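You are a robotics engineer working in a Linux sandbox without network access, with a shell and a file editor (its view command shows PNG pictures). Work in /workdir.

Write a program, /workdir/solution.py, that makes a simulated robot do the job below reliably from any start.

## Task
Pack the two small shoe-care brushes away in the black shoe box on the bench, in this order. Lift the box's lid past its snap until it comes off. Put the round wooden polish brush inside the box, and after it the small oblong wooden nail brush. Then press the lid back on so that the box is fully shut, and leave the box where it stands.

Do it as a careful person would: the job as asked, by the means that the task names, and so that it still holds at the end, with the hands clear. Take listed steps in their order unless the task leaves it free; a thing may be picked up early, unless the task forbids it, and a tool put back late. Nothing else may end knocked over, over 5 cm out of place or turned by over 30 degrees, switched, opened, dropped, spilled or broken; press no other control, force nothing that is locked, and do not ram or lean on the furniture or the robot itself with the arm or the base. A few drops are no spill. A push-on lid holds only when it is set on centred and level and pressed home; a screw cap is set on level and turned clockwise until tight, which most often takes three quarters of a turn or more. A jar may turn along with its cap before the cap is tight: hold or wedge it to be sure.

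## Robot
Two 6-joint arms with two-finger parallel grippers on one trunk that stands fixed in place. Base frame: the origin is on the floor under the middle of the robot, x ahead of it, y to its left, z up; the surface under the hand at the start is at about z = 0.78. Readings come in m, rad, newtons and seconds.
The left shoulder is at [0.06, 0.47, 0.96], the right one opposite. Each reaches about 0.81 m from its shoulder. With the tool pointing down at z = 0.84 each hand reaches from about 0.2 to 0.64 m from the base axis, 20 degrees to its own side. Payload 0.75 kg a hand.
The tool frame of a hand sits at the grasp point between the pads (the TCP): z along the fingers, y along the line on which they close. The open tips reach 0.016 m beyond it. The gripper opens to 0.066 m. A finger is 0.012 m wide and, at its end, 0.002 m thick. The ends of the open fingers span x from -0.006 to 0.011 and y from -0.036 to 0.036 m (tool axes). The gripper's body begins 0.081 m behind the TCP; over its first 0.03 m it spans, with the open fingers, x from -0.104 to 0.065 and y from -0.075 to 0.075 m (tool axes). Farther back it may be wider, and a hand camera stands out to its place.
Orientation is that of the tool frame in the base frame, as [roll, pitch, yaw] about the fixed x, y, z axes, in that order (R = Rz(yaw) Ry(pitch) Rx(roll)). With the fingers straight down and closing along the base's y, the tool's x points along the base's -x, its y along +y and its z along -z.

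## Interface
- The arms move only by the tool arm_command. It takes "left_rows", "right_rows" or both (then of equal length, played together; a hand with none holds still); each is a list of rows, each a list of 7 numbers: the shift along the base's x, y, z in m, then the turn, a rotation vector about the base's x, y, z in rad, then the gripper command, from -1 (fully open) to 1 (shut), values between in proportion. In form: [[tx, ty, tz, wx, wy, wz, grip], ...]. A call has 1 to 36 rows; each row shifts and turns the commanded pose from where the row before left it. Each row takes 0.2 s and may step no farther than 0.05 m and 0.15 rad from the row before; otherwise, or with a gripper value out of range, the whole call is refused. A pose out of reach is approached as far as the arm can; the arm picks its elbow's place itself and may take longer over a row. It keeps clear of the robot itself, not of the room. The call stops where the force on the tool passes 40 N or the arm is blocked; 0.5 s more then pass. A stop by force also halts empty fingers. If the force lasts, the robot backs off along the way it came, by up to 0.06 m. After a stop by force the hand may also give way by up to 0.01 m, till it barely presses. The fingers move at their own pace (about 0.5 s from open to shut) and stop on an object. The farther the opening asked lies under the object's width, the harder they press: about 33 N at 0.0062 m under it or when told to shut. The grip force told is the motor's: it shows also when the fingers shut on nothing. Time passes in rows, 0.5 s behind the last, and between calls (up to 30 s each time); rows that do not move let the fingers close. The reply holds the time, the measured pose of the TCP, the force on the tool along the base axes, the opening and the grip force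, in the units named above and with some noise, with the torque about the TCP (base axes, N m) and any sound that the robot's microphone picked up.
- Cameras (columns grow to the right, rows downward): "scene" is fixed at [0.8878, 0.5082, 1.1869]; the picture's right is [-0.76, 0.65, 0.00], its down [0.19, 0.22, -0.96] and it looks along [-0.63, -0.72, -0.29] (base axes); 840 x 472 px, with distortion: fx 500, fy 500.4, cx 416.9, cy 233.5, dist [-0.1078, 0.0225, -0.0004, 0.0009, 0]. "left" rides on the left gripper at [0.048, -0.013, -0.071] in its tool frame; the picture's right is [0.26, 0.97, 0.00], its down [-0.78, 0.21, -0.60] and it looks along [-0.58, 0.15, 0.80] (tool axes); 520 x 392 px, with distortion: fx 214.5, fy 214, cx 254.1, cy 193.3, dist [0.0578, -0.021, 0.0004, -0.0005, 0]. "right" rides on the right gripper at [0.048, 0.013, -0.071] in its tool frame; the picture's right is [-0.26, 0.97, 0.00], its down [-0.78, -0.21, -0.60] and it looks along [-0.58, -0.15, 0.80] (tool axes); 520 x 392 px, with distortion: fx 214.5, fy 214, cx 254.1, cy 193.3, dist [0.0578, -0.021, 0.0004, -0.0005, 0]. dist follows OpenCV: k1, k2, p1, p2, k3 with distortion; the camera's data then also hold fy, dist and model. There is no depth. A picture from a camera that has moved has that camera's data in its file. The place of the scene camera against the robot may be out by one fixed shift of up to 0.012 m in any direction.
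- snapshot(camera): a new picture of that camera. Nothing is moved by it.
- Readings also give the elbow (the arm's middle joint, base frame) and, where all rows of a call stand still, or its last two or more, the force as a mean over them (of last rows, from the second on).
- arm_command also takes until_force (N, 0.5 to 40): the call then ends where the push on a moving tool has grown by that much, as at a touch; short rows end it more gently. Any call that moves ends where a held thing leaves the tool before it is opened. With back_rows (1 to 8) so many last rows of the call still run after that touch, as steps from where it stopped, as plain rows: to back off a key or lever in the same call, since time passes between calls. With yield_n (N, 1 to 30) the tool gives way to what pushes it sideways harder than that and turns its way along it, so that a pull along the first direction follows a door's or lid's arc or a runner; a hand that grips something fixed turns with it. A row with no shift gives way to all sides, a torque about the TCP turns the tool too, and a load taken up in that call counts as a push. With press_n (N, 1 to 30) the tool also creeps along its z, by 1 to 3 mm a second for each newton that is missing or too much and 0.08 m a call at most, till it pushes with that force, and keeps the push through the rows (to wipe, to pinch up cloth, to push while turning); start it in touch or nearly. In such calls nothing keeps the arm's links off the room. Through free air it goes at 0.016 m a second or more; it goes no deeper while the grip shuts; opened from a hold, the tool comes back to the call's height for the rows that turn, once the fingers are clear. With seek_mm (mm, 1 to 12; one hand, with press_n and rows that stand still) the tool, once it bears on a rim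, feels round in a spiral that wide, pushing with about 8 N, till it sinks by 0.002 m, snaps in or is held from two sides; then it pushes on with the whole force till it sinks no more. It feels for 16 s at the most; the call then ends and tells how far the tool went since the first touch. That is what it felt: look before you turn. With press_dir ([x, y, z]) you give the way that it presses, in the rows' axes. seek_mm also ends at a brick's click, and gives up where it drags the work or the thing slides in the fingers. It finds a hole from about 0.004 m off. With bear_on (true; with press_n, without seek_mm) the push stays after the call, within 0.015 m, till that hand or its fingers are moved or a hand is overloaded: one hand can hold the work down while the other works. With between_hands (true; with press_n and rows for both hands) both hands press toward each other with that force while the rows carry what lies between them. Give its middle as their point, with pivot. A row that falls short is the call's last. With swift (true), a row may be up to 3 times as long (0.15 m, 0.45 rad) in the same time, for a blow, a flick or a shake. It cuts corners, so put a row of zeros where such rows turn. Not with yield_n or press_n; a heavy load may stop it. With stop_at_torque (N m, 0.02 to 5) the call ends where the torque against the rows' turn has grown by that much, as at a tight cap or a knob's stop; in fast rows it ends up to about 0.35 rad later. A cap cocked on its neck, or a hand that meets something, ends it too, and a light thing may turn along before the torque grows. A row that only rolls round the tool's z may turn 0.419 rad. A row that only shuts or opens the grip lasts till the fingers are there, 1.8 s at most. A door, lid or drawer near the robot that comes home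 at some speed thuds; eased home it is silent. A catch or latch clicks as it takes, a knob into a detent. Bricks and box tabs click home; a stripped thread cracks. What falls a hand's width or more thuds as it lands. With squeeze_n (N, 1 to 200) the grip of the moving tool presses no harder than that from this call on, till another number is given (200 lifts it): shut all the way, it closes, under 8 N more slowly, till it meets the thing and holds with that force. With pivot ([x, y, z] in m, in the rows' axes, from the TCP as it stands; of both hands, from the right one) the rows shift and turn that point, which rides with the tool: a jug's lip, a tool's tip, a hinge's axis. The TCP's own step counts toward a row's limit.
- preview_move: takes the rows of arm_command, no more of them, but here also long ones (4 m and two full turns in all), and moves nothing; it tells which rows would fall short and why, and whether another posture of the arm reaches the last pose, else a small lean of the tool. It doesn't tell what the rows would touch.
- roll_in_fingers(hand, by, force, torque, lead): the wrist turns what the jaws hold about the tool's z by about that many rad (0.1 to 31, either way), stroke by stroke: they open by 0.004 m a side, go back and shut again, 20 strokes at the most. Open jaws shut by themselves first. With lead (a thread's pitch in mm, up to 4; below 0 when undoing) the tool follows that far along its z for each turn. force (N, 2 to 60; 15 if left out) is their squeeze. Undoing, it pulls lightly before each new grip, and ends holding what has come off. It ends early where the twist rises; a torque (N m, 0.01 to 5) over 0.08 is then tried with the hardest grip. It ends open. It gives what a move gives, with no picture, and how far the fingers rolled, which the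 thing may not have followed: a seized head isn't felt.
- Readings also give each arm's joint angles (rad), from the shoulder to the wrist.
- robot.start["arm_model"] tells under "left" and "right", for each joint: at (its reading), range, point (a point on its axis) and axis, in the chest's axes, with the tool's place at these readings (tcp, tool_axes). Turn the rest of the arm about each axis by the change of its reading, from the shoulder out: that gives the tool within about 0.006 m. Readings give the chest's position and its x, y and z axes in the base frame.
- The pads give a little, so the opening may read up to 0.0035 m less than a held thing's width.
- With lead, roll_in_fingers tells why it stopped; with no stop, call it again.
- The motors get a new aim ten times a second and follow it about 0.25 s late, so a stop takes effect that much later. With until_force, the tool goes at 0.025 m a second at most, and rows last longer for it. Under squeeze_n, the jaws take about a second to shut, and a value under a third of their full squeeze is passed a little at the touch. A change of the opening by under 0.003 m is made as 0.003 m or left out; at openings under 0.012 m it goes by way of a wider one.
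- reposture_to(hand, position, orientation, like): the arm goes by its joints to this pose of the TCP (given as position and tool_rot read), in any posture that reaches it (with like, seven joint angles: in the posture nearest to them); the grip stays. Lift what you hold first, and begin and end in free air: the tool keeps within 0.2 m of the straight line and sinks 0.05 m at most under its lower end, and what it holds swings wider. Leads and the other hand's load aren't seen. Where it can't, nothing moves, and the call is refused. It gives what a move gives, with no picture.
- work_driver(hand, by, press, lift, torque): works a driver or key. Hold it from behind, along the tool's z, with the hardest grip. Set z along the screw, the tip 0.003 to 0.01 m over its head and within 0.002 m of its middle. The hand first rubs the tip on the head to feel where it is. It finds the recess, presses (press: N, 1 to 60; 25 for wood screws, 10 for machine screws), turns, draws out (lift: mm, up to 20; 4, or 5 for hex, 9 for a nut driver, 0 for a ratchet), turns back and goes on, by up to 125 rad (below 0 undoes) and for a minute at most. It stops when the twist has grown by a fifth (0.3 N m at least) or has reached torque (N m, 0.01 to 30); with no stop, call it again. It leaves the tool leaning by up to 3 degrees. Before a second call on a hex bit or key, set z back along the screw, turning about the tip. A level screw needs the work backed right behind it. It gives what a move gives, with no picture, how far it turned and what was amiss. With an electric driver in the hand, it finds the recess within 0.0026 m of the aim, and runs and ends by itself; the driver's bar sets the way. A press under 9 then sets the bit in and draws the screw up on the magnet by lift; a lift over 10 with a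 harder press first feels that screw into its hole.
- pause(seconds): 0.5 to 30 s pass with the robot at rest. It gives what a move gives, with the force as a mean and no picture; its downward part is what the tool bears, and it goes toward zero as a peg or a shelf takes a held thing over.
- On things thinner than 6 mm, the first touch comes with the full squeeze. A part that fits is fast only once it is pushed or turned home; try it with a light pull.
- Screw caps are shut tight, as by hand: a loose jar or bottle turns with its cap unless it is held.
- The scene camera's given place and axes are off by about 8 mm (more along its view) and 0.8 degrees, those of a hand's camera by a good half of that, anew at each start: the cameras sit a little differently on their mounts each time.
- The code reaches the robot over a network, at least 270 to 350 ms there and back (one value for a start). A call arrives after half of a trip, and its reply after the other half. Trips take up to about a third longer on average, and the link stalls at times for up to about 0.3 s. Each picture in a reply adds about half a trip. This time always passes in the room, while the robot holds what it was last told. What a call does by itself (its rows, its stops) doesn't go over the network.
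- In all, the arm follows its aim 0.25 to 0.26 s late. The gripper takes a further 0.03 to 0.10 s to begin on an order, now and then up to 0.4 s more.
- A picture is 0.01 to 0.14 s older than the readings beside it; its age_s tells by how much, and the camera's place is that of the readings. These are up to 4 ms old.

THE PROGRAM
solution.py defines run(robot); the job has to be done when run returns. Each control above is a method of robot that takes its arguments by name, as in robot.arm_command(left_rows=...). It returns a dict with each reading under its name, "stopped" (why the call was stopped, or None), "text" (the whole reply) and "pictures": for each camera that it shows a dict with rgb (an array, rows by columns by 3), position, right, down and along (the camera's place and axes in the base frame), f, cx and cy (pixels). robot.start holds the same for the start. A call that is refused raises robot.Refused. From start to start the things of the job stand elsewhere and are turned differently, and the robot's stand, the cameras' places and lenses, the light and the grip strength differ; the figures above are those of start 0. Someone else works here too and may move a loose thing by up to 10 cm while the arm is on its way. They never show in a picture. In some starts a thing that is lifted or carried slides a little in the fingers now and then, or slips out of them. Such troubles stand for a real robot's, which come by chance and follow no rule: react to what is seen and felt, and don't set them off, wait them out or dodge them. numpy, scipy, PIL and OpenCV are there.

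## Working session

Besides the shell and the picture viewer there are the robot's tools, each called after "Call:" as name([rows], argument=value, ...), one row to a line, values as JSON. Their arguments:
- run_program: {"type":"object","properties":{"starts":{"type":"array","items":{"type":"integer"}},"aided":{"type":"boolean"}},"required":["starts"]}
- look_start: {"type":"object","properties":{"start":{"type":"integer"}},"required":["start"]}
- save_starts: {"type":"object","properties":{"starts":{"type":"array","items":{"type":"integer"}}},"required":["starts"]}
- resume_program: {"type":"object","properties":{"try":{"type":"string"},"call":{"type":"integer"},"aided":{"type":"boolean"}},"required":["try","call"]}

Start 0 reads:
time: 0.0
left_position: [0.2685, 0.1108, 1.0814]
left_tool_rot: [3.133, -0.005, -3.14]
left_contact_force: [-0.5, -0.3, -0.7]
left_wrist_torque: [0.05, 0.0, -0.01]
left_opening: 0.066
left_gripper_force: 0.0
left_joint angles: [1.044, 0.208, 0.0, 1.23, 0.0, 1.714, 1.045]
left_elbow: [0.1202, 0.3662, 1.2411]
right_position: [0.2714, -0.1019, 1.0825]
right_tool_rot: [-3.133, -0.002, 3.142]
right_contact_force: [0.2, 1.4, 0.6]
right_wrist_torque: [0.01, -0.03, 0.03]
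right_opening: 0.066
right_gripper_force: 0.1
right_joint angles: [1.051, 0.243, 0.0, 1.176, -0.002, 1.731, 1.049]
right_elbow: [0.125, -0.3571, 1.237]
chest position: [0.0, -0.0, 0.96]
chest axes: [[1.0, -0.0002, 0.0], [0.0002, 1.0, 0.0], [0.0, 0.0, 1.0]]
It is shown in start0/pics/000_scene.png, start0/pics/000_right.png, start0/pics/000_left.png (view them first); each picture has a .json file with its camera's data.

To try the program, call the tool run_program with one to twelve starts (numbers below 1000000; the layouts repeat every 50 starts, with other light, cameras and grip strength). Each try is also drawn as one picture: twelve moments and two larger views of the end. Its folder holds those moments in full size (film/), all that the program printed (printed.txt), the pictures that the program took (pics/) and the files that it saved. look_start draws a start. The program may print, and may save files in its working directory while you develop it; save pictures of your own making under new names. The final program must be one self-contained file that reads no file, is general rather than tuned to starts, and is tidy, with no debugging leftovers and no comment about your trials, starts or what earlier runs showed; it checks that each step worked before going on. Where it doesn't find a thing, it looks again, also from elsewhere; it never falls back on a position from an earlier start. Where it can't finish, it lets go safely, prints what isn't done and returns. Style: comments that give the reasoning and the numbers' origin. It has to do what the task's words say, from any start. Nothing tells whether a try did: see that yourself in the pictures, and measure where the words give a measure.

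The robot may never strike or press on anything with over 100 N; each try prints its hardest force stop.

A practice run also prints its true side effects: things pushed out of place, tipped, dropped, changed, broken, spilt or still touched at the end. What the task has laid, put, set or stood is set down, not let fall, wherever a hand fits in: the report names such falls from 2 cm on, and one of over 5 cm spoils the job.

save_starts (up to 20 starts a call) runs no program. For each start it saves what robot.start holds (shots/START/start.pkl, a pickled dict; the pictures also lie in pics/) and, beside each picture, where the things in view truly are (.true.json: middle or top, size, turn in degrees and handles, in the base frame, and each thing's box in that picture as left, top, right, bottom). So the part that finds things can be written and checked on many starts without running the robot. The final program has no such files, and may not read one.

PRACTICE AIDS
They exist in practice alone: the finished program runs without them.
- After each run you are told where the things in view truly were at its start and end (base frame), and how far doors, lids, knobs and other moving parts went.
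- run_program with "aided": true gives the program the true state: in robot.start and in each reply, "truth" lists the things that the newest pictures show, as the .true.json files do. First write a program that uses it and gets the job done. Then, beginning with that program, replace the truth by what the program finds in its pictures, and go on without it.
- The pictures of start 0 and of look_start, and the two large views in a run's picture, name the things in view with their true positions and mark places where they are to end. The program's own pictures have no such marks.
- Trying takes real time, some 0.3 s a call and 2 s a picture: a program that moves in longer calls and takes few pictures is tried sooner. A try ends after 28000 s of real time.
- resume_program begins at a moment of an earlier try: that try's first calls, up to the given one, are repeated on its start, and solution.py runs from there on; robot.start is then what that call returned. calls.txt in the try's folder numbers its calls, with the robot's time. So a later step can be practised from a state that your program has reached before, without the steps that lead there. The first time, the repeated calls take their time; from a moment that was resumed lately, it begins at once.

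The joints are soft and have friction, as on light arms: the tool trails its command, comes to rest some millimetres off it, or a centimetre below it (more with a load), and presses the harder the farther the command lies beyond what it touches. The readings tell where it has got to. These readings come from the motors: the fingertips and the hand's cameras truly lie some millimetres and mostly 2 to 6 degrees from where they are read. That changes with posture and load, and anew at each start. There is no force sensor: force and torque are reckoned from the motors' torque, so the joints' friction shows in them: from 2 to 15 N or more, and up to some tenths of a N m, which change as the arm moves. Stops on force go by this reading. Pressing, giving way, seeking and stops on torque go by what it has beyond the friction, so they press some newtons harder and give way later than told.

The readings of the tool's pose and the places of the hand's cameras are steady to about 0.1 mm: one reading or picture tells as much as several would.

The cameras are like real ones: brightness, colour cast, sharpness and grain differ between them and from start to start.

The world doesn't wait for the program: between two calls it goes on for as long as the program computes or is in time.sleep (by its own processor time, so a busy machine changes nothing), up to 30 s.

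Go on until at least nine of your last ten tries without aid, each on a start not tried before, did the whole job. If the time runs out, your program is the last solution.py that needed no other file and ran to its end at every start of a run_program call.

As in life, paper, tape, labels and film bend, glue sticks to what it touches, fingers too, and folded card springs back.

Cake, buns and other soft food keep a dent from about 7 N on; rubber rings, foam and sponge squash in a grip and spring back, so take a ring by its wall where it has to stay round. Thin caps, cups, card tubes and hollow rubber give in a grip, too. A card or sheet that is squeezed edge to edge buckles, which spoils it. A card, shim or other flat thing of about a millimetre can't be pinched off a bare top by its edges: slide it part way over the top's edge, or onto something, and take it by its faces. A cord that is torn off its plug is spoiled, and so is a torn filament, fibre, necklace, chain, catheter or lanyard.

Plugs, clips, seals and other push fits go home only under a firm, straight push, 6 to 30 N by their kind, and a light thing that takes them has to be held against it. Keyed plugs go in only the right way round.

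```bash
cd /workdir && ls -laR . | head -50 && cat start0/pics/*.json && python3 -c "import cv2, numpy, scipy; print(cv2.__version__, numpy.__version__, scipy.__version__)"; nproc; free -g
```

```text
.:
total 16
drwxr-xr-x  4 agent agent 4096 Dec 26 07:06 .
drwxr-xr-x 22 root  root  4096 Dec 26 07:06 ..
drwxr-xr-x  2 agent agent 4096 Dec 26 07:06 pics
drwxr-xr-x  3 agent agent 4096 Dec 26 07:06 start0

./pics:
total 8
drwxr-xr-x 2 agent agent 4096 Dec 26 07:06 .
drwxr-xr-x 4 agent agent 4096 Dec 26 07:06 ..

./start0:
total 12
drwxr-xr-x 3 agent agent 4096 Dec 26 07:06 .
drwxr-xr-x 4 agent agent 4096 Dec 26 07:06 ..
drwxr-xr-x 2 agent agent 4096 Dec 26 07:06 pics

./start0/pics:
total 1116
drwxr-xr-x 2 agent agent   4096 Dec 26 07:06 .
drwxr-xr-x 3 agent agent   4096 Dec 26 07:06 ..
-rw-r--r-- 1 agent agent    276 Jan  1  1970 000_left.json
-rw-r--r-- 1 agent agent 282864 Jan  1  1970 000_left.png
-rw-r--r-- 1 agent agent    279 Jan  1  1970 000_right.json
-rw-r--r-- 1 agent agent 303136 Jan  1  1970 000_right.png
-rw-r--r-- 1 agent agent    277 Jan  1  1970 000_scene.json
-rw-r--r-- 1 agent agent 525389 Jan  1  1970 000_scene.png
{"position": [0.2204, 0.0987, 1.1532], "right": [-0.2579, 0.9661, 0.0078], "down": [0.7765, 0.2024, 0.5968], "along": [0.5749, 0.1601, -0.8024], "f": 214.5, "cx": 254.1, "cy": 193.3, "fy": 214.0, "dist": [0.0578, -0.021, 0.0004, -0.0005, 0], "model": "radial", "age_s": 0.039}{"position": [0.2235, -0.0894, 1.1532], "right": [0.2554, 0.9668, -0.0096], "down": [0.7755, -0.1989, 0.5991], "along": [0.5774, -0.1605, -0.8006], "f": 214.5, "cx": 254.1, "cy": 193.3, "fy": 214.0, "dist": [0.0578, -0.021, 0.0004, -0.0005, 0], "model": "radial", "age_s": 0.041}{"position": [0.8878, 0.5082, 1.1869], "right": [-0.7566, 0.6538, 0.0], "down": [0.1878, 0.2173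, -0.9579], "along": [-0.6263, -0.7248, -0.2872], "f": 500.0, "cx": 416.9, "cy": 233.5, "fy": 500.4, "dist": [-0.1078, 0.0225, -0.0004, 0.0009, 0], "model": "radial", "age_s": 0.123}4.12.0 2.3.5 1.16.1
2
               total        used        free      shared  buff/cache   available
Mem:               3           0           3           0           0           3
Swap:              0           0           0
```

View /workdir/start0/pics/000_scene.png

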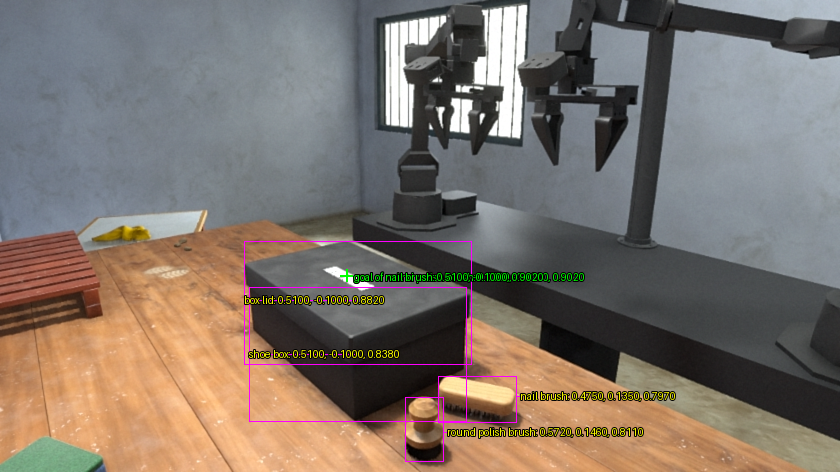

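View /workdir/start0/pics/000_right.png

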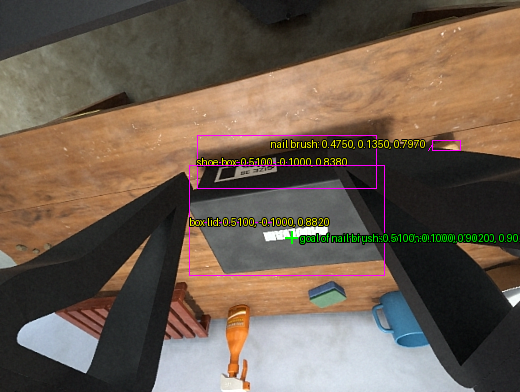

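View /workdir/start0/pics/000_left.png

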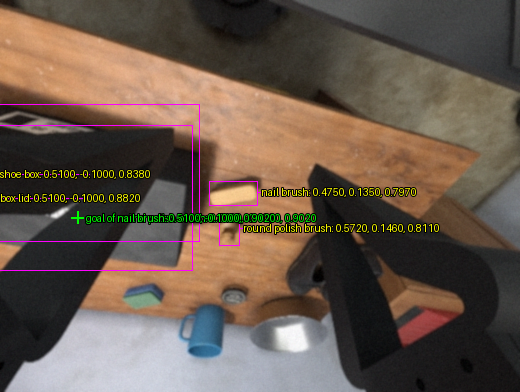

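Call:
save_starts(starts=[0,1,2,3,4,5,6,7,8,9,10,11,12,13,14,15,16,17,18,19])

```text
shots/0: start.pkl, pics/000_scene.true.json, pics/000_right.true.json, pics/000_left.true.json
shots/1: start.pkl, pics/000_scene.true.json, pics/000_right.true.json, pics/000_left.true.json
shots/2: start.pkl, pics/000_scene.true.json, pics/000_right.true.json, pics/000_left.true.json
shots/3: start.pkl, pics/000_scene.true.json, pics/000_right.true.json, pics/000_left.true.json
shots/4: start.pkl, pics/000_scene.true.json, pics/000_right.true.json, pics/000_left.true.json
shots/5: start.pkl, pics/000_scene.true.json, pics/000_right.true.json, pics/000_left.true.json
shots/6: start.pkl, pics/000_scene.true.json, pics/000_right.true.json, pics/000_left.true.json
shots/7: start.pkl, pics/000_scene.true.json, pics/000_right.true.json, pics/000_left.true.json
shots/8: start.pkl, pics/000_scene.true.json, pics/000_right.true.json, pics/000_left.true.json
shots/9: start.pkl, pics/000_scene.true.json, pics/000_right.true.json, pics/000_left.true.json
shots/10: start.pkl, pics/000_scene.true.json, pics/000_right.true.json, pics/000_left.true.json
shots/11: start.pkl, pics/000_scene.true.json, pics/000_right.true.json, pics/000_left.true.json
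shots/12: start.pkl, pics/000_scene.true.json, pics/000_right.true.json, pics/000_left.true.json
shots/13: start.pkl, pics/000_scene.true.json, pics/000_right.true.json, pics/000_left.true.json
shots/14: start.pkl, pics/000_scene.true.json, pics/000_right.true.json, pics/000_left.true.json
shots/15: start.pkl, pics/000_scene.true.json, pics/000_right.true.json, pics/000_left.true.json
shots/16: start.pkl, pics/000_scene.true.json, pics/000_right.true.json, pics/000_left.true.json
shots/17: start.pkl, pics/000_scene.true.json, pics/000_right.true.json, pics/000_left.true.json
shots/18: start.pkl, pics/000_scene.true.json, pics/000_right.true.json, pics/000_left.true.json
shots/19: start.pkl, pics/000_scene.true.json, pics/000_right.true.json, pics/000_left.true.json
```

```bash
cd /workdir && cat shots/0/pics/000_scene.true.json; echo; cat shots/0/pics/000_left.true.json; echo; python3 -c "
import pickle, numpy as np
s=pickle.load(open('shots/0/start.pkl','rb'))
for k,v in s.items():
    if k=='pictures':
        for c,p in v.items():
            print(c,{kk:(vv if kk!='rgb' else vv.shape) for kk,vv in p.items()})
    else: print(k,':',v)
"
```

```text
{"time_s": 0.0, "things": [{"name": "shoe box", "centre": [0.51, -0.1, 0.838], "size": [0.311, 0.191, 0.116], "yaw": -90.0, "tilt": 0, "foot_top_z": [0.78, 0.896], "box": [249, 287, 466, 421]}, {"name": "round polish brush", "centre": [0.572, 0.146, 0.811], "size": [0.044, 0.044, 0.062], "yaw": 137.0, "tilt": 0, "foot_top_z": [0.78, 0.842], "box": [405, 397, 443, 461]}, {"name": "nail brush", "centre": [0.475, 0.135, 0.797], "size": [0.095, 0.036, 0.034], "yaw": 118.0, "tilt": 0, "foot_top_z": [0.78, 0.814], "box": [438, 376, 516, 422]}, {"name": "box lid", "centre": [0.51, -0.1, 0.882], "size": [0.319, 0.199, 0.036], "yaw":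 -90.0, "tilt": 0, "foot_top_z": [0.864, 0.9], "box": [244, 241, 471, 364]}]}
{"time_s": 0.0, "things": [{"name": "shoe box", "centre": [0.51, -0.1, 0.838], "size": [0.311, 0.191, 0.116], "yaw": -90.0, "tilt": 0, "foot_top_z": [0.78, 0.896], "box": [-20, 104, 199, 241]}, {"name": "round polish brush", "centre": [0.572, 0.146, 0.811], "size": [0.044, 0.044, 0.062], "yaw": 137.0, "tilt": 0, "foot_top_z": [0.78, 0.842], "box": [219, 214, 239, 245]}, {"name": "nail brush", "centre": [0.475, 0.135, 0.797], "size": [0.095, 0.036, 0.034], "yaw": 118.0, "tilt": 0, "foot_top_z": [0.78, 0.814], "box": [209, 181, 257, 205]}, {"name": "box lid", "centre": [0.51, -0.1, 0.882], "size": [0.319, 0.199, 0.036], "yaw": -90.0, "tilt": 0, "foot_top_z": [0.864, 0.9], "box": [-20, 125, 192, 270]}]}
stopped : None
text : time: 0.0
left_position: [0.2685, 0.1108, 1.0814]
left_tool_rot: [3.133, -0.005, -3.14]
left_contact_force: [-0.5, -0.3, -0.7]
left_wrist_torque: [0.05, 0.0, -0.01]
left_opening: 0.066
left_gripper_force: 0.0
left_joint angles: [1.044, 0.208, 0.0, 1.23, 0.0, 1.714, 1.045]
left_elbow: [0.1202, 0.3662, 1.2411]
right_position: [0.2714, -0.1019, 1.0825]
right_tool_rot: [-3.133, -0.002, 3.142]
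right_contact_force: [0.2, 1.4, 0.6]
right_wrist_torque: [0.01, -0.03, 0.03]
right_opening: 0.066
right_gripper_force: 0.1
right_joint angles: [1.051, 0.243, 0.0, 1.176, -0.002, 1.731, 1.049]
right_elbow: [0.125, -0.3571, 1.237]
chest position: [0.0, -0.0, 0.96]
chest axes: [[1.0, -0.0002, 0.0], [0.0002, 1.0, 0.0], [0.0, 0.0, 1.0]]
time : 0.0
left_position : [0.2685, 0.1108, 1.0814]
left_tool_rot : [3.133, -0.005, -3.14]
left_contact_force : [-0.5, -0.3, -0.7]
left_wrist_torque : [0.05, 0.0, -0.01]
left_opening : 0.066
left_gripper_force : 0.0
left_joint angles : [1.044, 0.208, 0.0, 1.23, 0.0, 1.714, 1.045]
left_elbow : [0.1202, 0.3662, 1.2411]
right_position : [0.2714, -0.1019, 1.0825]
right_tool_rot : [-3.133, -0.002, 3.142]
right_contact_force : [0.2, 1.4, 0.6]
right_wrist_torque : [0.01, -0.03, 0.03]
right_opening : 0.066
right_gripper_force : 0.1
right_joint angles : [1.051, 0.243, 0.0, 1.176, -0.002, 1.731, 1.049]
right_elbow : [0.125, -0.3571, 1.237]
chest position : [0.0, -0.0, 0.96]
chest axes : [[1.0, -0.0002, 0.0], [0.0002, 1.0, 0.0], [0.0, 0.0, 1.0]]
scene {'position': array([0.8878, 0.5082, 1.1869]), 'right': array([-0.7566,  0.6538,  0.    ]), 'down': array([ 0.1878,  0.2173, -0.9579]), 'along': array([-0.6263, -0.7248, -0.2872]), 'f': 500.0, 'cx': 416.9, 'cy': 233.5, 'fy': 500.4, 'dist': array([-0.1078,  0.0225, -0.0004,  0.0009,  0.    ]), 'model': 'radial', 'age_s': 0.123, 'rgb': (472, 840, 3)}
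right {'position': array([ 0.2235, -0.0894,  1.1532]), 'right': array([ 0.2554,  0.9668, -0.0096]), 'down': array([ 0.7755, -0.1989,  0.5991]), 'along': array([ 0.5774, -0.1605, -0.8006]), 'f': 214.5, 'cx': 254.1, 'cy': 193.3, 'fy': 214.0, 'dist': array([ 0.0578, -0.021 ,  0.0004, -0.0005,  0.    ]), 'model': 'radial', 'age_s': 0.041, 'rgb': (392, 520, 3)}
left {'position': array([0.2204, 0.0987, 1.1532]), 'right': array([-0.2579,  0.9661,  0.0078]), 'down': array([0.7765, 0.2024, 0.5968]), 'along': array([ 0.5749,  0.1601, -0.8024]), 'f': 214.5, 'cx': 254.1, 'cy': 193.3, 'fy': 214.0, 'dist': array([ 0.0578, -0.021 ,  0.0004, -0.0005,  0.    ]), 'model': 'radial', 'age_s': 0.039, 'rgb': (392, 520, 3)}
arm_model : {'left': {'at': [1.04423, 0.20682, 0.0, 1.23011, 0.0007, 1.71461, 1.04528], 'range': [[-3.05433, 3.05433], [-1.81514, 1.22173], [0.0, 0.0], [0.03491, 3.10669], [-3.05433, 3.05433], [-1.8326, 2.19911], [-3.05433, 3.05433]], 'point': [[0.06, 0.47, -0.0481], [0.06, 0.47, 0.0], [0.06, 0.47, 0.0], [0.1202, 0.3663, 0.2814], [0.2198, 0.195, 0.308], [0.2696, 0.1093, 0.3214], [0.2691, 0.1102, 0.2166]], 'axis': [[0.0, 0.0, -1.0], [0.8646, 0.5025, 0.0], [0.0, 0.0, 0.0], [0.8646, 0.5025, 0.0], [-0.498, 0.8569, -0.1334], [0.8646, 0.5024, -0.0007], [0.0056, -0.0084, 0.9999]], 'slides': [False, False, False, False, False, False, False], 'tcp': [0.2686, 0.111, 0.1217], 'tool_axes': [[-1.0, -0.0016, 0.0048], [-0.0016, 1.0, 0.0084], [-0.0048, 0.0084, -1.0]]}, 'right': {'at': [1.05051, 0.24295, 0.0, 1.17653, -0.00175, 1.73189, 1.04947], 'range': [[-3.05433, 3.05433], [-1.81514, 1.22173], [0.0, 0.0], [0.03491, 3.10669], [-3.05433, 3.05433], [-1.8326, 2.19911], [-3.05433, 3.05433]], 'point': [[0.06, -0.47, -0.048], [0.06, -0.47, 0.0], [0.06, -0.47, 0.0], [0.1246, -0.3572, 0.2769], [0.2229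, -0.1857, 0.307], [0.272, -0.0999, 0.3221], [0.2717, -0.1009, 0.2174]], 'axis': [[0.0, 0.0, 1.0], [-0.8677, 0.4971, 0.0], [0.0, 0.0, 0.0], [-0.8677, 0.4971, 0.0], [0.4914, 0.8578, 0.1508], [-0.8676, 0.4973, -0.0018], [-0.0033, -0.0094, -1.0]], 'slides': [False, False, False, False, False, False, False], 'tcp': [0.2714, -0.1018, 0.1224], 'tool_axes': [[-1.0, 0.0, 0.0025], [0.0, 1.0, -0.0094], [-0.0025, -0.0094, -1.0]]}}
```

```bash
cd /workdir && mkdir -p dev && python3 -c "
import cv2, numpy as np
for b in range(2):
    ims=[cv2.resize(cv2.imread(f'shots/{i}/pics/000_scene.png'),(630,354),interpolation=cv2.INTER_AREA) for i in range(b*10,b*10+10)]
    ims+= [ims[0]*0]*2
    for i,im in enumerate(ims[:10]): cv2.putText(im,str(b*10+i),(5,25),0,0.8,(0,255,255),2)
    cv2.imwrite(f'dev/m{b}.png',np.vstack([np.hstack(ims[r*3:r*3+3]) for r in range(4)]))
"
```

```text
(no output)
```

View /workdir/dev/m0.png

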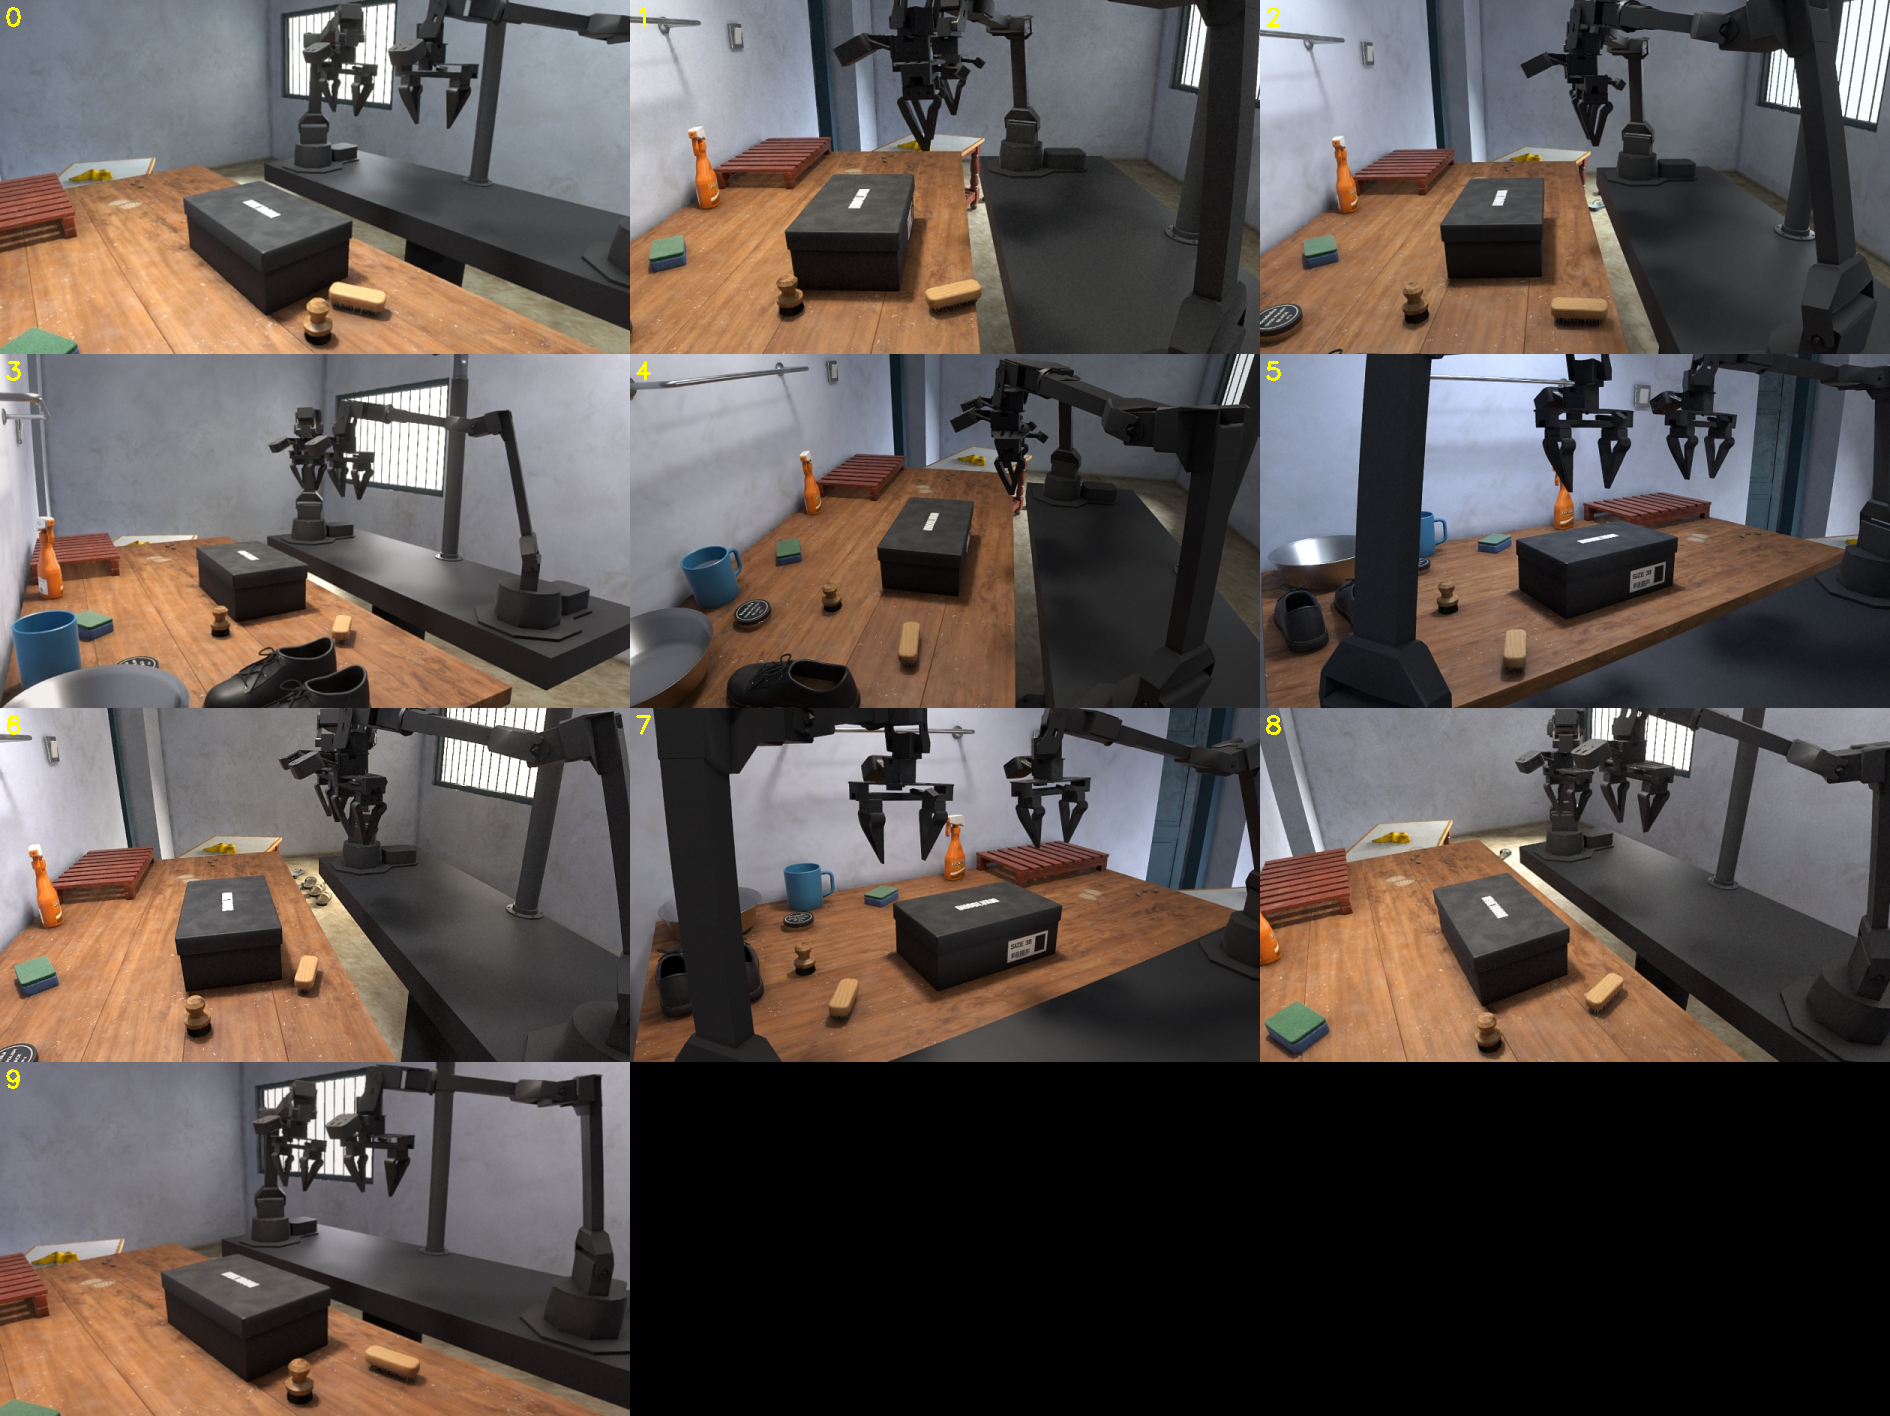

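View /workdir/dev/m1.png

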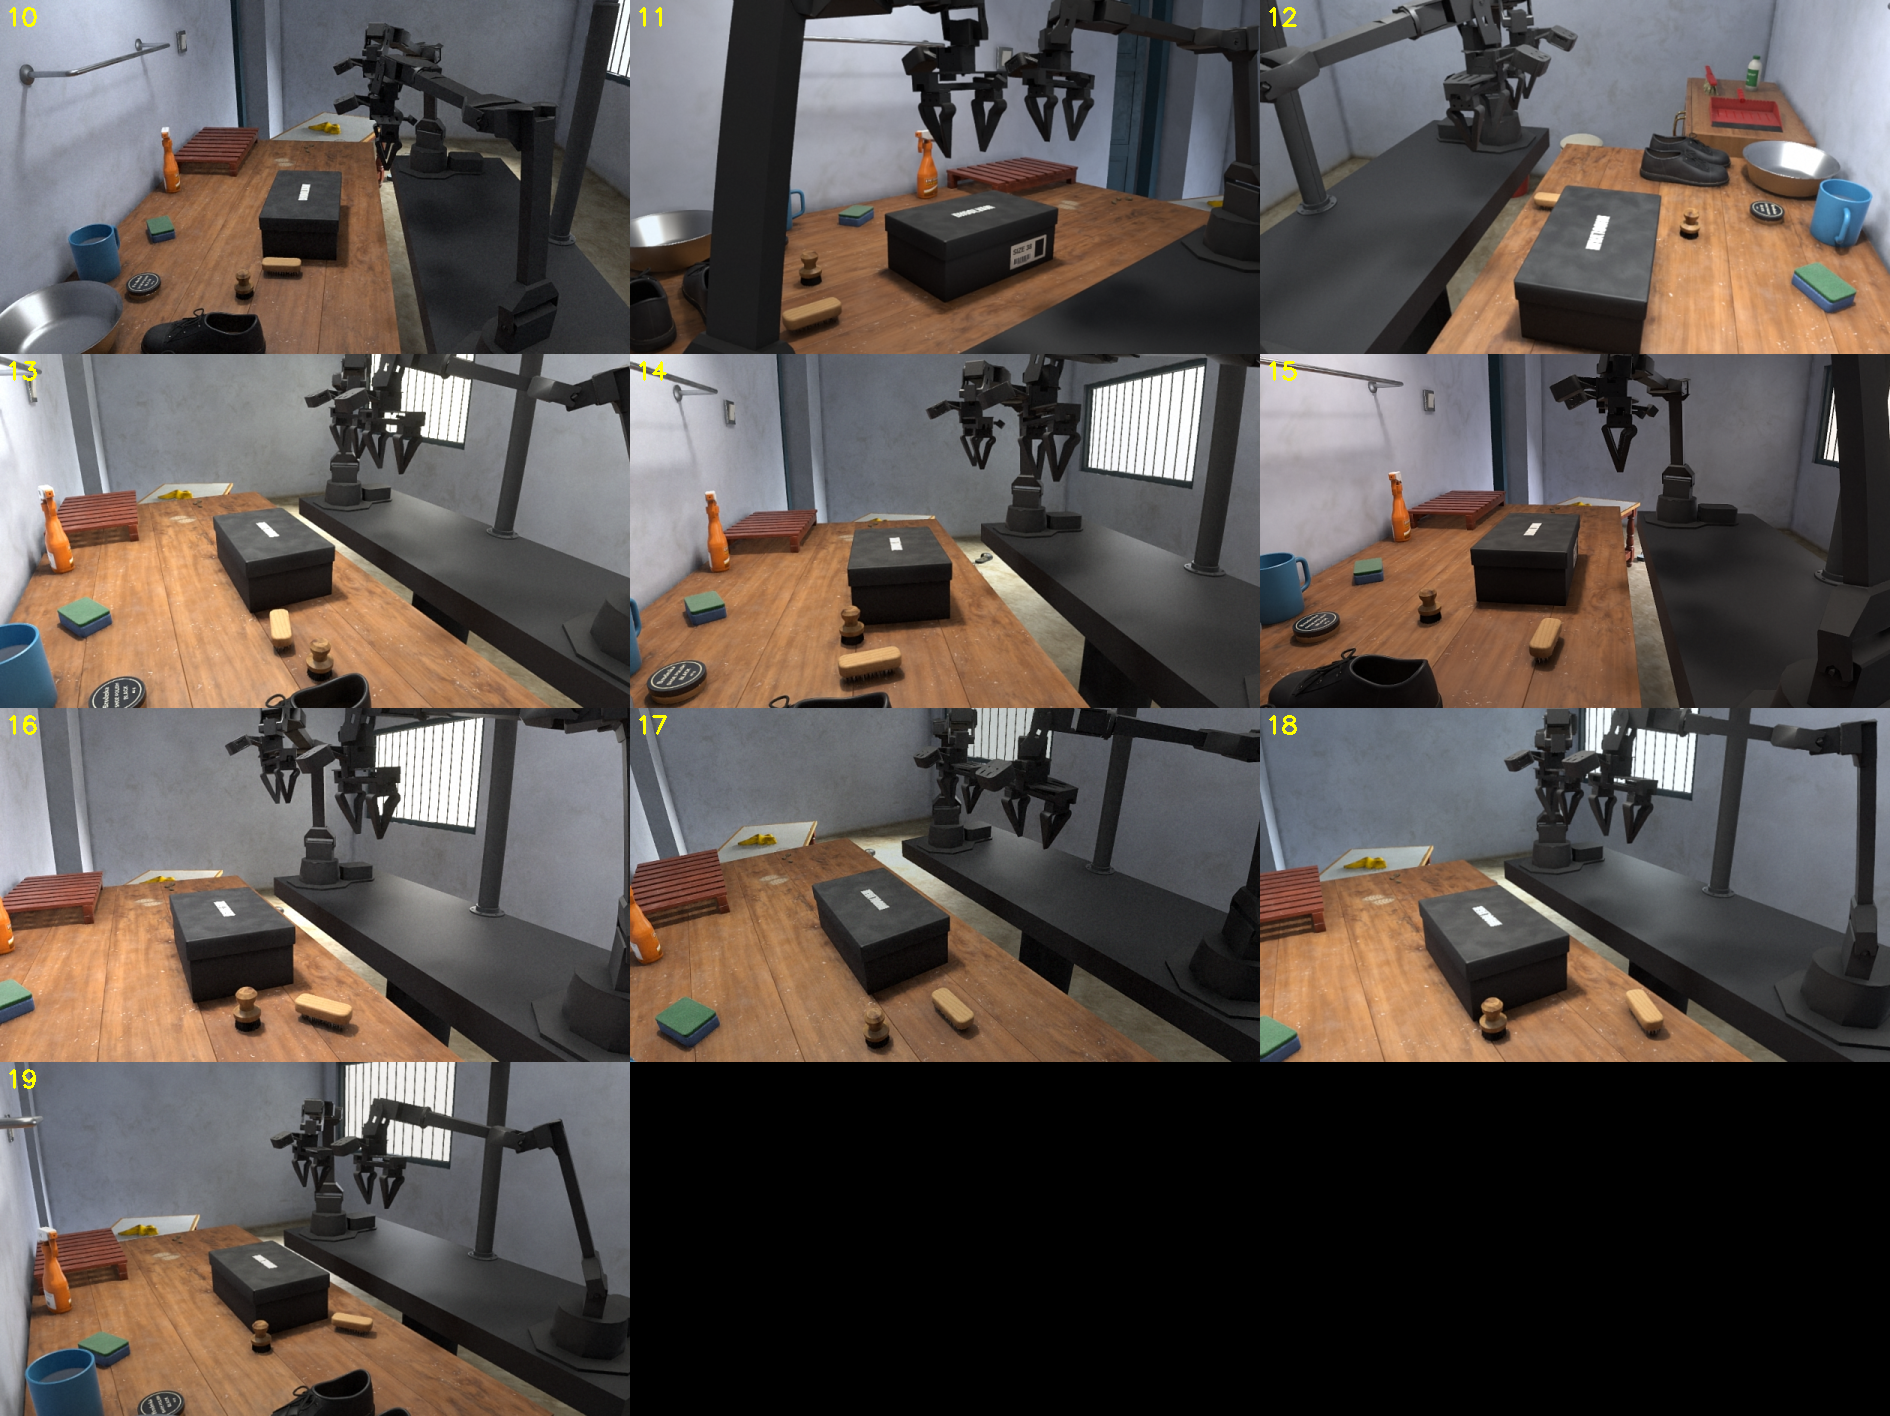

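```bash
cd /workdir && python3 -c "
import json,pickle
for i in range(20):
    th={}
    for c in ['scene','left','right']:
        for t in json.load(open(f'shots/{i}/pics/000_{c}.true.json'))['things']: th[t['name']]=t
    s=pickle.load(open(f'shots/{i}/start.pkl','rb'))
    print(i, s['pictures']['scene']['position'], s['chest position'], s['left_position'], s['right_position'])
    for n,t in sorted(th.items()): print('    ',n,t['centre'],t['size'],t['yaw'],t['foot_top_z'])
"
```

```text
0 [0.8878 0.5082 1.1869] [0.0, -0.0, 0.96] [0.2685, 0.1108, 1.0814] [0.2714, -0.1019, 1.0825]
     box lid [0.51, -0.1, 0.882] [0.319, 0.199, 0.036] -90.0 [0.864, 0.9]
     nail brush [0.475, 0.135, 0.797] [0.095, 0.036, 0.034] 118.0 [0.78, 0.814]
     round polish brush [0.572, 0.146, 0.811] [0.044, 0.044, 0.062] 137.0 [0.78, 0.842]
     shoe box [0.51, -0.1, 0.838] [0.311, 0.191, 0.116] -90.0 [0.78, 0.896]
1 [0.2687 0.7463 1.2195] [0.0001, -0.0, 0.96] [0.3087, 0.1736, 1.0824] [0.2723, -0.1006, 1.0816]
     box lid [0.46, -0.05, 0.882] [0.319, 0.199, 0.036] -90.0 [0.864, 0.9]
     nail brush [0.268, 0.145, 0.797] [0.095, 0.036, 0.034] 22.0 [0.78, 0.814]
     round polish brush [0.542, 0.164, 0.811] [0.044, 0.044, 0.062] 27.0 [0.78, 0.842]
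     shoe box [0.46, -0.05, 0.838] [0.311, 0.191, 0.116] -90.0 [0.78, 0.896]
2 [0.348  0.7574 1.1985] [0.0, 0.0002, 0.96] [0.2735, 0.0962, 1.0818] [0.2696, -0.1074, 1.0821]
     box lid [0.46, -0.1, 0.882] [0.319, 0.199, 0.036] -90.0 [0.864, 0.9]
     nail brush [0.299, 0.2, 0.797] [0.095, 0.036, 0.034] 173.0 [0.78, 0.814]
     round polish brush [0.579, 0.183, 0.811] [0.044, 0.044, 0.062] -55.0 [0.78, 0.842]
     shoe box [0.46, -0.1, 0.838] [0.311, 0.191, 0.116] -90.0 [0.78, 0.896]
3 [0.892  0.9982 1.1913] [-0.0, -0.0001, 0.96] [0.2727, 0.1003, 1.0816] [0.2644, -0.1198, 1.0819]
     box lid [0.46, -0.1, 0.882] [0.319, 0.199, 0.036] -90.0 [0.864, 0.9]
     nail brush [0.378, 0.241, 0.797] [0.095, 0.036, 0.034] -130.0 [0.78, 0.814]
     round polish brush [0.607, 0.101, 0.811] [0.044, 0.044, 0.062] -43.0 [0.78, 0.842]
     shoe box [0.46, -0.1, 0.838] [0.311, 0.191, 0.116] -90.0 [0.78, 0.896]
4 [0.2971 0.7569 1.3151] [0.0, 0.0001, 0.9601] [0.2668, 0.1137, 1.0816] [0.2818, -0.0688, 1.0814]
     box lid [0.46, -0.05, 0.882] [0.319, 0.199, 0.036] -90.0 [0.864, 0.9]
     nail brush [0.437, 0.291, 0.797] [0.095, 0.036, 0.034] -82.0 [0.78, 0.814]
     round polish brush [0.646, 0.196, 0.811] [0.044, 0.044, 0.062] -56.0 [0.78, 0.842]
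     shoe box [0.46, -0.05, 0.838] [0.311, 0.191, 0.116] -90.0 [0.78, 0.896]
5 [-0.2397  0.5258  1.1774] [-0.0001, -0.0001, 0.9599] [0.2662, 0.114, 1.082] [0.2629, -0.1225, 1.0821]
     box lid [0.51, -0.1, 0.882] [0.319, 0.199, 0.036] -90.0 [0.864, 0.9]
     nail brush [0.34, 0.21, 0.797] [0.095, 0.036, 0.034] -31.0 [0.78, 0.814]
     round polish brush [0.586, 0.233, 0.811] [0.044, 0.044, 0.062] 57.0 [0.78, 0.842]
     shoe box [0.51, -0.1, 0.838] [0.311, 0.191, 0.116] -90.0 [0.78, 0.896]
6 [0.5029 0.704  1.2328] [-0.0001, 0.0001, 0.96] [0.278, 0.0838, 1.0809] [0.2665, -0.114, 1.082]
     box lid [0.51, -0.1, 0.882] [0.319, 0.199, 0.036] -90.0 [0.864, 0.9]
     nail brush [0.367, 0.073, 0.797] [0.095, 0.036, 0.034] 69.0 [0.78, 0.814]
     round polish brush [0.575, 0.17, 0.811] [0.044, 0.044, 0.062] 170.0 [0.78, 0.842]
     shoe box [0.51, -0.1, 0.838] [0.311, 0.191, 0.116] -90.0 [0.78, 0.896]
7 [-0.2637  0.46    1.2485] [-0.0001, -0.0, 0.9599] [0.3008, 0.1877, 1.0828] [0.2806, -0.0715, 1.081]
     box lid [0.46, -0.05, 0.882] [0.319, 0.199, 0.036] -90.0 [0.864, 0.9]
     nail brush [0.4, 0.277, 0.797] [0.095, 0.036, 0.034] 147.0 [0.78, 0.814]
     round polish brush [0.565, 0.31, 0.811] [0.044, 0.044, 0.062] -26.0 [0.78, 0.842]
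     shoe box [0.46, -0.05, 0.838] [0.311, 0.191, 0.116] -90.0 [0.78, 0.896]
8 [0.6919 0.5954 1.2938] [0.0001, -0.0001, 0.9599] [0.2692, 0.1083, 1.1184] [0.2655, -0.116, 1.0824]
     box lid [0.46, -0.1, 0.882] [0.319, 0.199, 0.036] -90.0 [0.864, 0.9]
     nail brush [0.344, 0.159, 0.797] [0.095, 0.036, 0.034] -160.0 [0.78, 0.814]
     round polish brush [0.575, 0.146, 0.811] [0.044, 0.044, 0.062] 146.0 [0.78, 0.842]
     shoe box [0.46, -0.1, 0.838] [0.311, 0.191, 0.116] -90.0 [0.78, 0.896]
9 [0.8693 0.5983 1.1665] [0.0, 0.0002, 0.9602] [0.2624, 0.1232, 1.0822] [0.2734, -0.0959, 1.0815]
     box lid [0.46, -0.05, 0.882] [0.319, 0.199, 0.036] -90.0 [0.864, 0.9]
     nail brush [0.358, 0.251, 0.797] [0.095, 0.036, 0.034] -81.0 [0.78, 0.814]
     round polish brush [0.517, 0.193, 0.811] [0.044, 0.044, 0.062] -172.0 [0.78, 0.842]
     shoe box [0.46, -0.05, 0.838] [0.311, 0.191, 0.116] -90.0 [0.78, 0.896]
10 [0.3376 1.0221 1.4145] [0.0, -0.0, 0.9599] [0.2661, 0.1166, 1.0821] [0.2633, -0.121, 1.128]
     box lid [0.46, -0.1, 0.882] [0.319, 0.199, 0.036] -90.0 [0.864, 0.9]
     nail brush [0.496, 0.119, 0.797] [0.095, 0.036, 0.034] 1.0 [0.78, 0.814]
     round polish brush [0.568, 0.212, 0.811] [0.044, 0.044, 0.062] 108.0 [0.78, 0.842]
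     shoe box [0.46, -0.1, 0.838] [0.311, 0.191, 0.116] -90.0 [0.78, 0.896]
11 [-0.1909  0.5061  1.1812] [-0.0, -0.0, 0.96] [0.2719, 0.102, 1.0813] [0.2704, -0.1067, 1.082]
     box lid [0.46, -0.1, 0.882] [0.319, 0.199, 0.036] -90.0 [0.864, 0.9]
     nail brush [0.435, 0.273, 0.797] [0.095, 0.036, 0.034] 89.0 [0.78, 0.814]
     round polish brush [0.589, 0.212, 0.811] [0.044, 0.044, 0.062] -110.0 [0.78, 0.842]
     shoe box [0.46, -0.1, 0.838] [0.311, 0.191, 0.116] -90.0 [0.78, 0.896]
12 [ 0.5711 -0.6843  1.3327] [-0.0001, 0.0, 0.96] [0.2673, 0.1141, 1.0822] [0.2769, -0.0852, 1.0819]
     box lid [0.46, -0.05, 0.882] [0.319, 0.199, 0.036] -90.0 [0.864, 0.9]
     nail brush [0.305, 0.202, 0.797] [0.095, 0.036, 0.034] -180.0 [0.78, 0.814]
     round polish brush [0.626, 0.158, 0.811] [0.044, 0.044, 0.062] -107.0 [0.78, 0.842]
     shoe box [0.46, -0.05, 0.838] [0.311, 0.191, 0.116] -90.0 [0.78, 0.896]
13 [0.7293 0.6378 1.2108] [-0.0001, 0.0001, 0.9599] [0.2821, 0.0684, 1.0819] [0.2631, -0.1231, 1.0824]
     box lid [0.46, -0.15, 0.882] [0.319, 0.199, 0.036] -90.0 [0.864, 0.9]
     nail brush [0.528, 0.106, 0.797] [0.095, 0.036, 0.034] -107.0 [0.78, 0.814]
     round polish brush [0.505, 0.221, 0.811] [0.044, 0.044, 0.062] -42.0 [0.78, 0.842]
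     shoe box [0.46, -0.15, 0.838] [0.311, 0.191, 0.116] -90.0 [0.78, 0.896]
14 [0.5504 0.6859 1.1344] [0.0001, 0.0, 0.96] [0.2721, 0.1005, 1.0815] [0.3149, -0.1628, 1.0826]
     box lid [0.51, -0.15, 0.882] [0.319, 0.199, 0.036] -90.0 [0.864, 0.9]
     nail brush [0.572, 0.17, 0.797] [0.095, 0.036, 0.034] -169.0 [0.78, 0.814]
     round polish brush [0.605, 0.058, 0.811] [0.044, 0.044, 0.062] 24.0 [0.78, 0.842]
     shoe box [0.51, -0.15, 0.838] [0.311, 0.191, 0.116] -90.0 [0.78, 0.896]
15 [0.2853 0.7392 1.1517] [-0.0, -0.0001, 0.9598] [0.2699, 0.1081, 1.0823] [0.2708, -0.1034, 1.0818]
     box lid [0.46, -0.1, 0.882] [0.319, 0.199, 0.036] -90.0 [0.864, 0.9]
     nail brush [0.379, 0.211, 0.797] [0.095, 0.036, 0.034] -96.0 [0.78, 0.814]
     round polish brush [0.619, 0.138, 0.811] [0.044, 0.044, 0.062] 152.0 [0.78, 0.842]
     shoe box [0.46, -0.1, 0.838] [0.311, 0.191, 0.116] -90.0 [0.78, 0.896]
16 [0.6226 0.7034 1.1553] [-0.0001, 0.0001, 0.96] [0.2622, 0.1233, 1.0819] [0.3111, -0.1698, 1.1256]
     box lid [0.46, -0.1, 0.882] [0.319, 0.199, 0.036] -90.0 [0.864, 0.9]
     nail brush [0.369, 0.194, 0.797] [0.095, 0.036, 0.034] -52.0 [0.78, 0.814]
     round polish brush [0.484, 0.155, 0.811] [0.044, 0.044, 0.062] -153.0 [0.78, 0.842]
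     shoe box [0.46, -0.1, 0.838] [0.311, 0.191, 0.116] -90.0 [0.78, 0.896]
17 [0.792  0.5979 1.2903] [0.0001, 0.0001, 0.96] [0.3132, 0.1648, 1.0818] [0.2703, -0.1048, 1.0819]
     box lid [0.51, -0.1, 0.882] [0.319, 0.199, 0.036] -90.0 [0.864, 0.9]
     nail brush [0.501, 0.193, 0.797] [0.095, 0.036, 0.034] 92.0 [0.78, 0.814]
     round polish brush [0.637, 0.165, 0.811] [0.044, 0.044, 0.062] 93.0 [0.78, 0.842]
     shoe box [0.51, -0.1, 0.838] [0.311, 0.191, 0.116] -90.0 [0.78, 0.896]
18 [0.7331 0.6871 1.2476] [-0.0001, 0.0, 0.96] [0.2655, 0.1169, 1.0814] [0.2773, -0.0849, 1.0813]
     box lid [0.46, -0.05, 0.882] [0.319, 0.199, 0.036] -90.0 [0.864, 0.9]
     nail brush [0.305, 0.255, 0.797] [0.095, 0.036, 0.034] -107.0 [0.78, 0.814]
     round polish brush [0.536, 0.15, 0.811] [0.044, 0.044, 0.062] -44.0 [0.78, 0.842]
     shoe box [0.46, -0.05, 0.838] [0.311, 0.191, 0.116] -90.0 [0.78, 0.896]
19 [0.8856 0.8377 1.2912] [-0.0, -0.0001, 0.9601] [0.28, 0.0774, 1.0819] [0.302, -0.185, 1.0827]
     box lid [0.46, -0.15, 0.882] [0.319, 0.199, 0.036] -90.0 [0.864, 0.9]
     nail brush [0.353, 0.089, 0.797] [0.095, 0.036, 0.034] -53.0 [0.78, 0.814]
     round polish brush [0.565, 0.051, 0.811] [0.044, 0.044, 0.062] 3.0 [0.78, 0.842]
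     shoe box [0.46, -0.15, 0.838] [0.311, 0.191, 0.116] -90.0 [0.78, 0.896]
```

```bash
cd /workdir && cat > dev/kin.py <<'EOF'
import numpy as np, pickle
from scipy.spatial.transform import Rotation as Rot
from scipy.optimize import least_squares
S=pickle.load(open('/workdir/shots/0/start.pkl','rb'))
M=S['arm_model']; CH=np.array([0,0,0.96])
IDX=[0,1,3,4,5,6]
def fk(h,q,full=False,M=M):
    m=M[h]; R=np.eye(3); t=np.zeros(3); pts=[];axs=[]
    for j in range(7):
        a=np.array(m['axis'][j]); p=np.array(m['point'][j])
        pts.append(R@p+t+CH); axs.append(R@a)
        if not a.any(): continue
        Rj=Rot.from_rotvec(a/np.linalg.norm(a)*(q[j]-m['at'][j])).as_matrix()
        t=t+R@(p-Rj@p); R=R@Rj
    P=R@np.array(m['tcp'])+t+CH; Q=R@np.array(m['tool_axes']).T
    return (P,Q,np.array(pts),np.array(axs)) if full else (P,Q)
def ik(h,p,R,q0=None):
    m=M[h]; q0=np.array(m['at'] if q0 is None else q0,float)
    rg=np.array(m['range'])[IDX]
    def f(x):
        q=q0.copy(); q[IDX]=x; P,Q=fk(h,q)
        return np.r_[P-p,0.2*Rot.from_matrix(Q@R.T).as_rotvec()]
    r=least_squares(f,np.clip(q0[IDX],rg[:,0]+1e-4,rg[:,1]-1e-4),bounds=(rg[:,0],rg[:,1]))
    q=q0.copy(); q[IDX]=r.x
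    return q,np.linalg.norm(r.fun)
def frame(z,y):
    z=np.array(z,float); z/=np.linalg.norm(z); y=np.array(y,float); y=y-z*(y@z); y/=np.linalg.norm(y)
    return np.c_[np.cross(y,z),y,z]
EOF
cat > dev/camerr.py <<'EOF'
import numpy as np, pickle, json, cv2, itertools
from scipy.spatial.transform import Rotation as Rot
from scipy.optimize import least_squares
def proj(pic,P,dR=np.zeros(3),dt=np.zeros(3)):
    R=np.array([pic['right'],pic['down'],pic['along']])@Rot.from_rotvec(dR).as_matrix().T
    X=(P-pic['position']-dt)@R.T; x=X[:,0]/X[:,2]; y=X[:,1]/X[:,2]; r2=x*x+y*y
    k1,k2,p1,p2,k3=pic['dist']; d=1+k1*r2+k2*r2*r2
    return np.c_[pic['f']*(x*d+2*p1*x*y+p2*(r2+2*x*x))+pic['cx'],pic['fy']*(y*d+p1*(r2+2*y*y)+2*p2*x*y)+pic['cy']]
def corners(t):
    c=np.array(list(itertools.product([-.5,.5],repeat=3)))*t['size']
    return c@Rot.from_euler('z',t['yaw'],degrees=True).as_matrix().T+t['centre']
if __name__=='__main__':
  rows=[]
  for i in range(6):
    s=pickle.load(open(f'shots/{i}/start.pkl','rb')); row=[]
    for c in ['left','right']:
        pic=s['pictures'][c]; im=pic['rgb'][...,::-1].copy()
        for t in json.load(open(f'shots/{i}/pics/000_{c}.true.json'))['things']:
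            uv=proj(pic,corners(t))
            print(i,c,t['name'],np.round(np.r_[uv.min(0),uv.max(0)]),t['box'])
            for u in uv: cv2.circle(im,tuple(int(round(v)) for v in u),2,(0,255,0),-1)
        row.append(im)
    rows.append(np.vstack(row))
  cv2.imwrite('dev/o.png',np.hstack(rows[:3]))
EOF
python3 dev/camerr.py | head -30
```

```text
0 left shoe box [-77. 103. 204. 264.] [-20, 104, 199, 241]
0 left round polish brush [217. 209. 247. 248.] [219, 214, 239, 245]
0 left nail brush [211. 173. 263. 206.] [209, 181, 257, 205]
0 left box lid [-85. 118. 197. 267.] [-20, 125, 192, 270]
0 right shoe box [185. 135. 397. 277.] [197, 135, 376, 188]Traceback (most recent call last):
  File "/workdir/dev/camerr.py", line 20, in <module>
    print(i,c,t['name'],np.round(np.r_[uv.min(0),uv.max(0)]),t['box'])
                                                             ~^^^^^^^
KeyError: 'box'
```

View /workdir/dev/o.png

```text
The path /workdir/dev/o.png does not exist. Please provide a valid path.
```

```bash
cd /workdir && sed -i "s/t\['box'\])/t.get('box'))/" dev/camerr.py && python3 dev/camerr.py | head -12
```

```text
0 left shoe box [-77. 103. 204. 264.] [-20, 104, 199, 241]
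0 left round polish brush [217. 209. 247. 248.] [219, 214, 239, 245]
0 left nail brush [211. 173. 263. 206.] [209, 181, 257, 205]
0 left box lid [-85. 118. 197. 267.] [-20, 125, 192, 270]
0 right shoe box [185. 135. 397. 277.] [197, 135, 376, 188]
0 right round polish brush [390. 182. 444. 224.] None
0 right nail brush [378. 130. 453. 184.] [432, 140, 460, 150]
0 right box lid [181. 153. 402. 280.] [189, 165, 384, 275]
1 left shoe box [-106.   38.  202.  232.] [-20, 53, 203, 213]
1 left round polish brush [201. 182. 233. 221.] [211, 188, 233, 219]
1 left nail brush [214. -22. 256.  80.] [214, -11, 253, 82]
1 left box lid [-106.   45.  194.  236.] [-20, 69, 194, 240]
```

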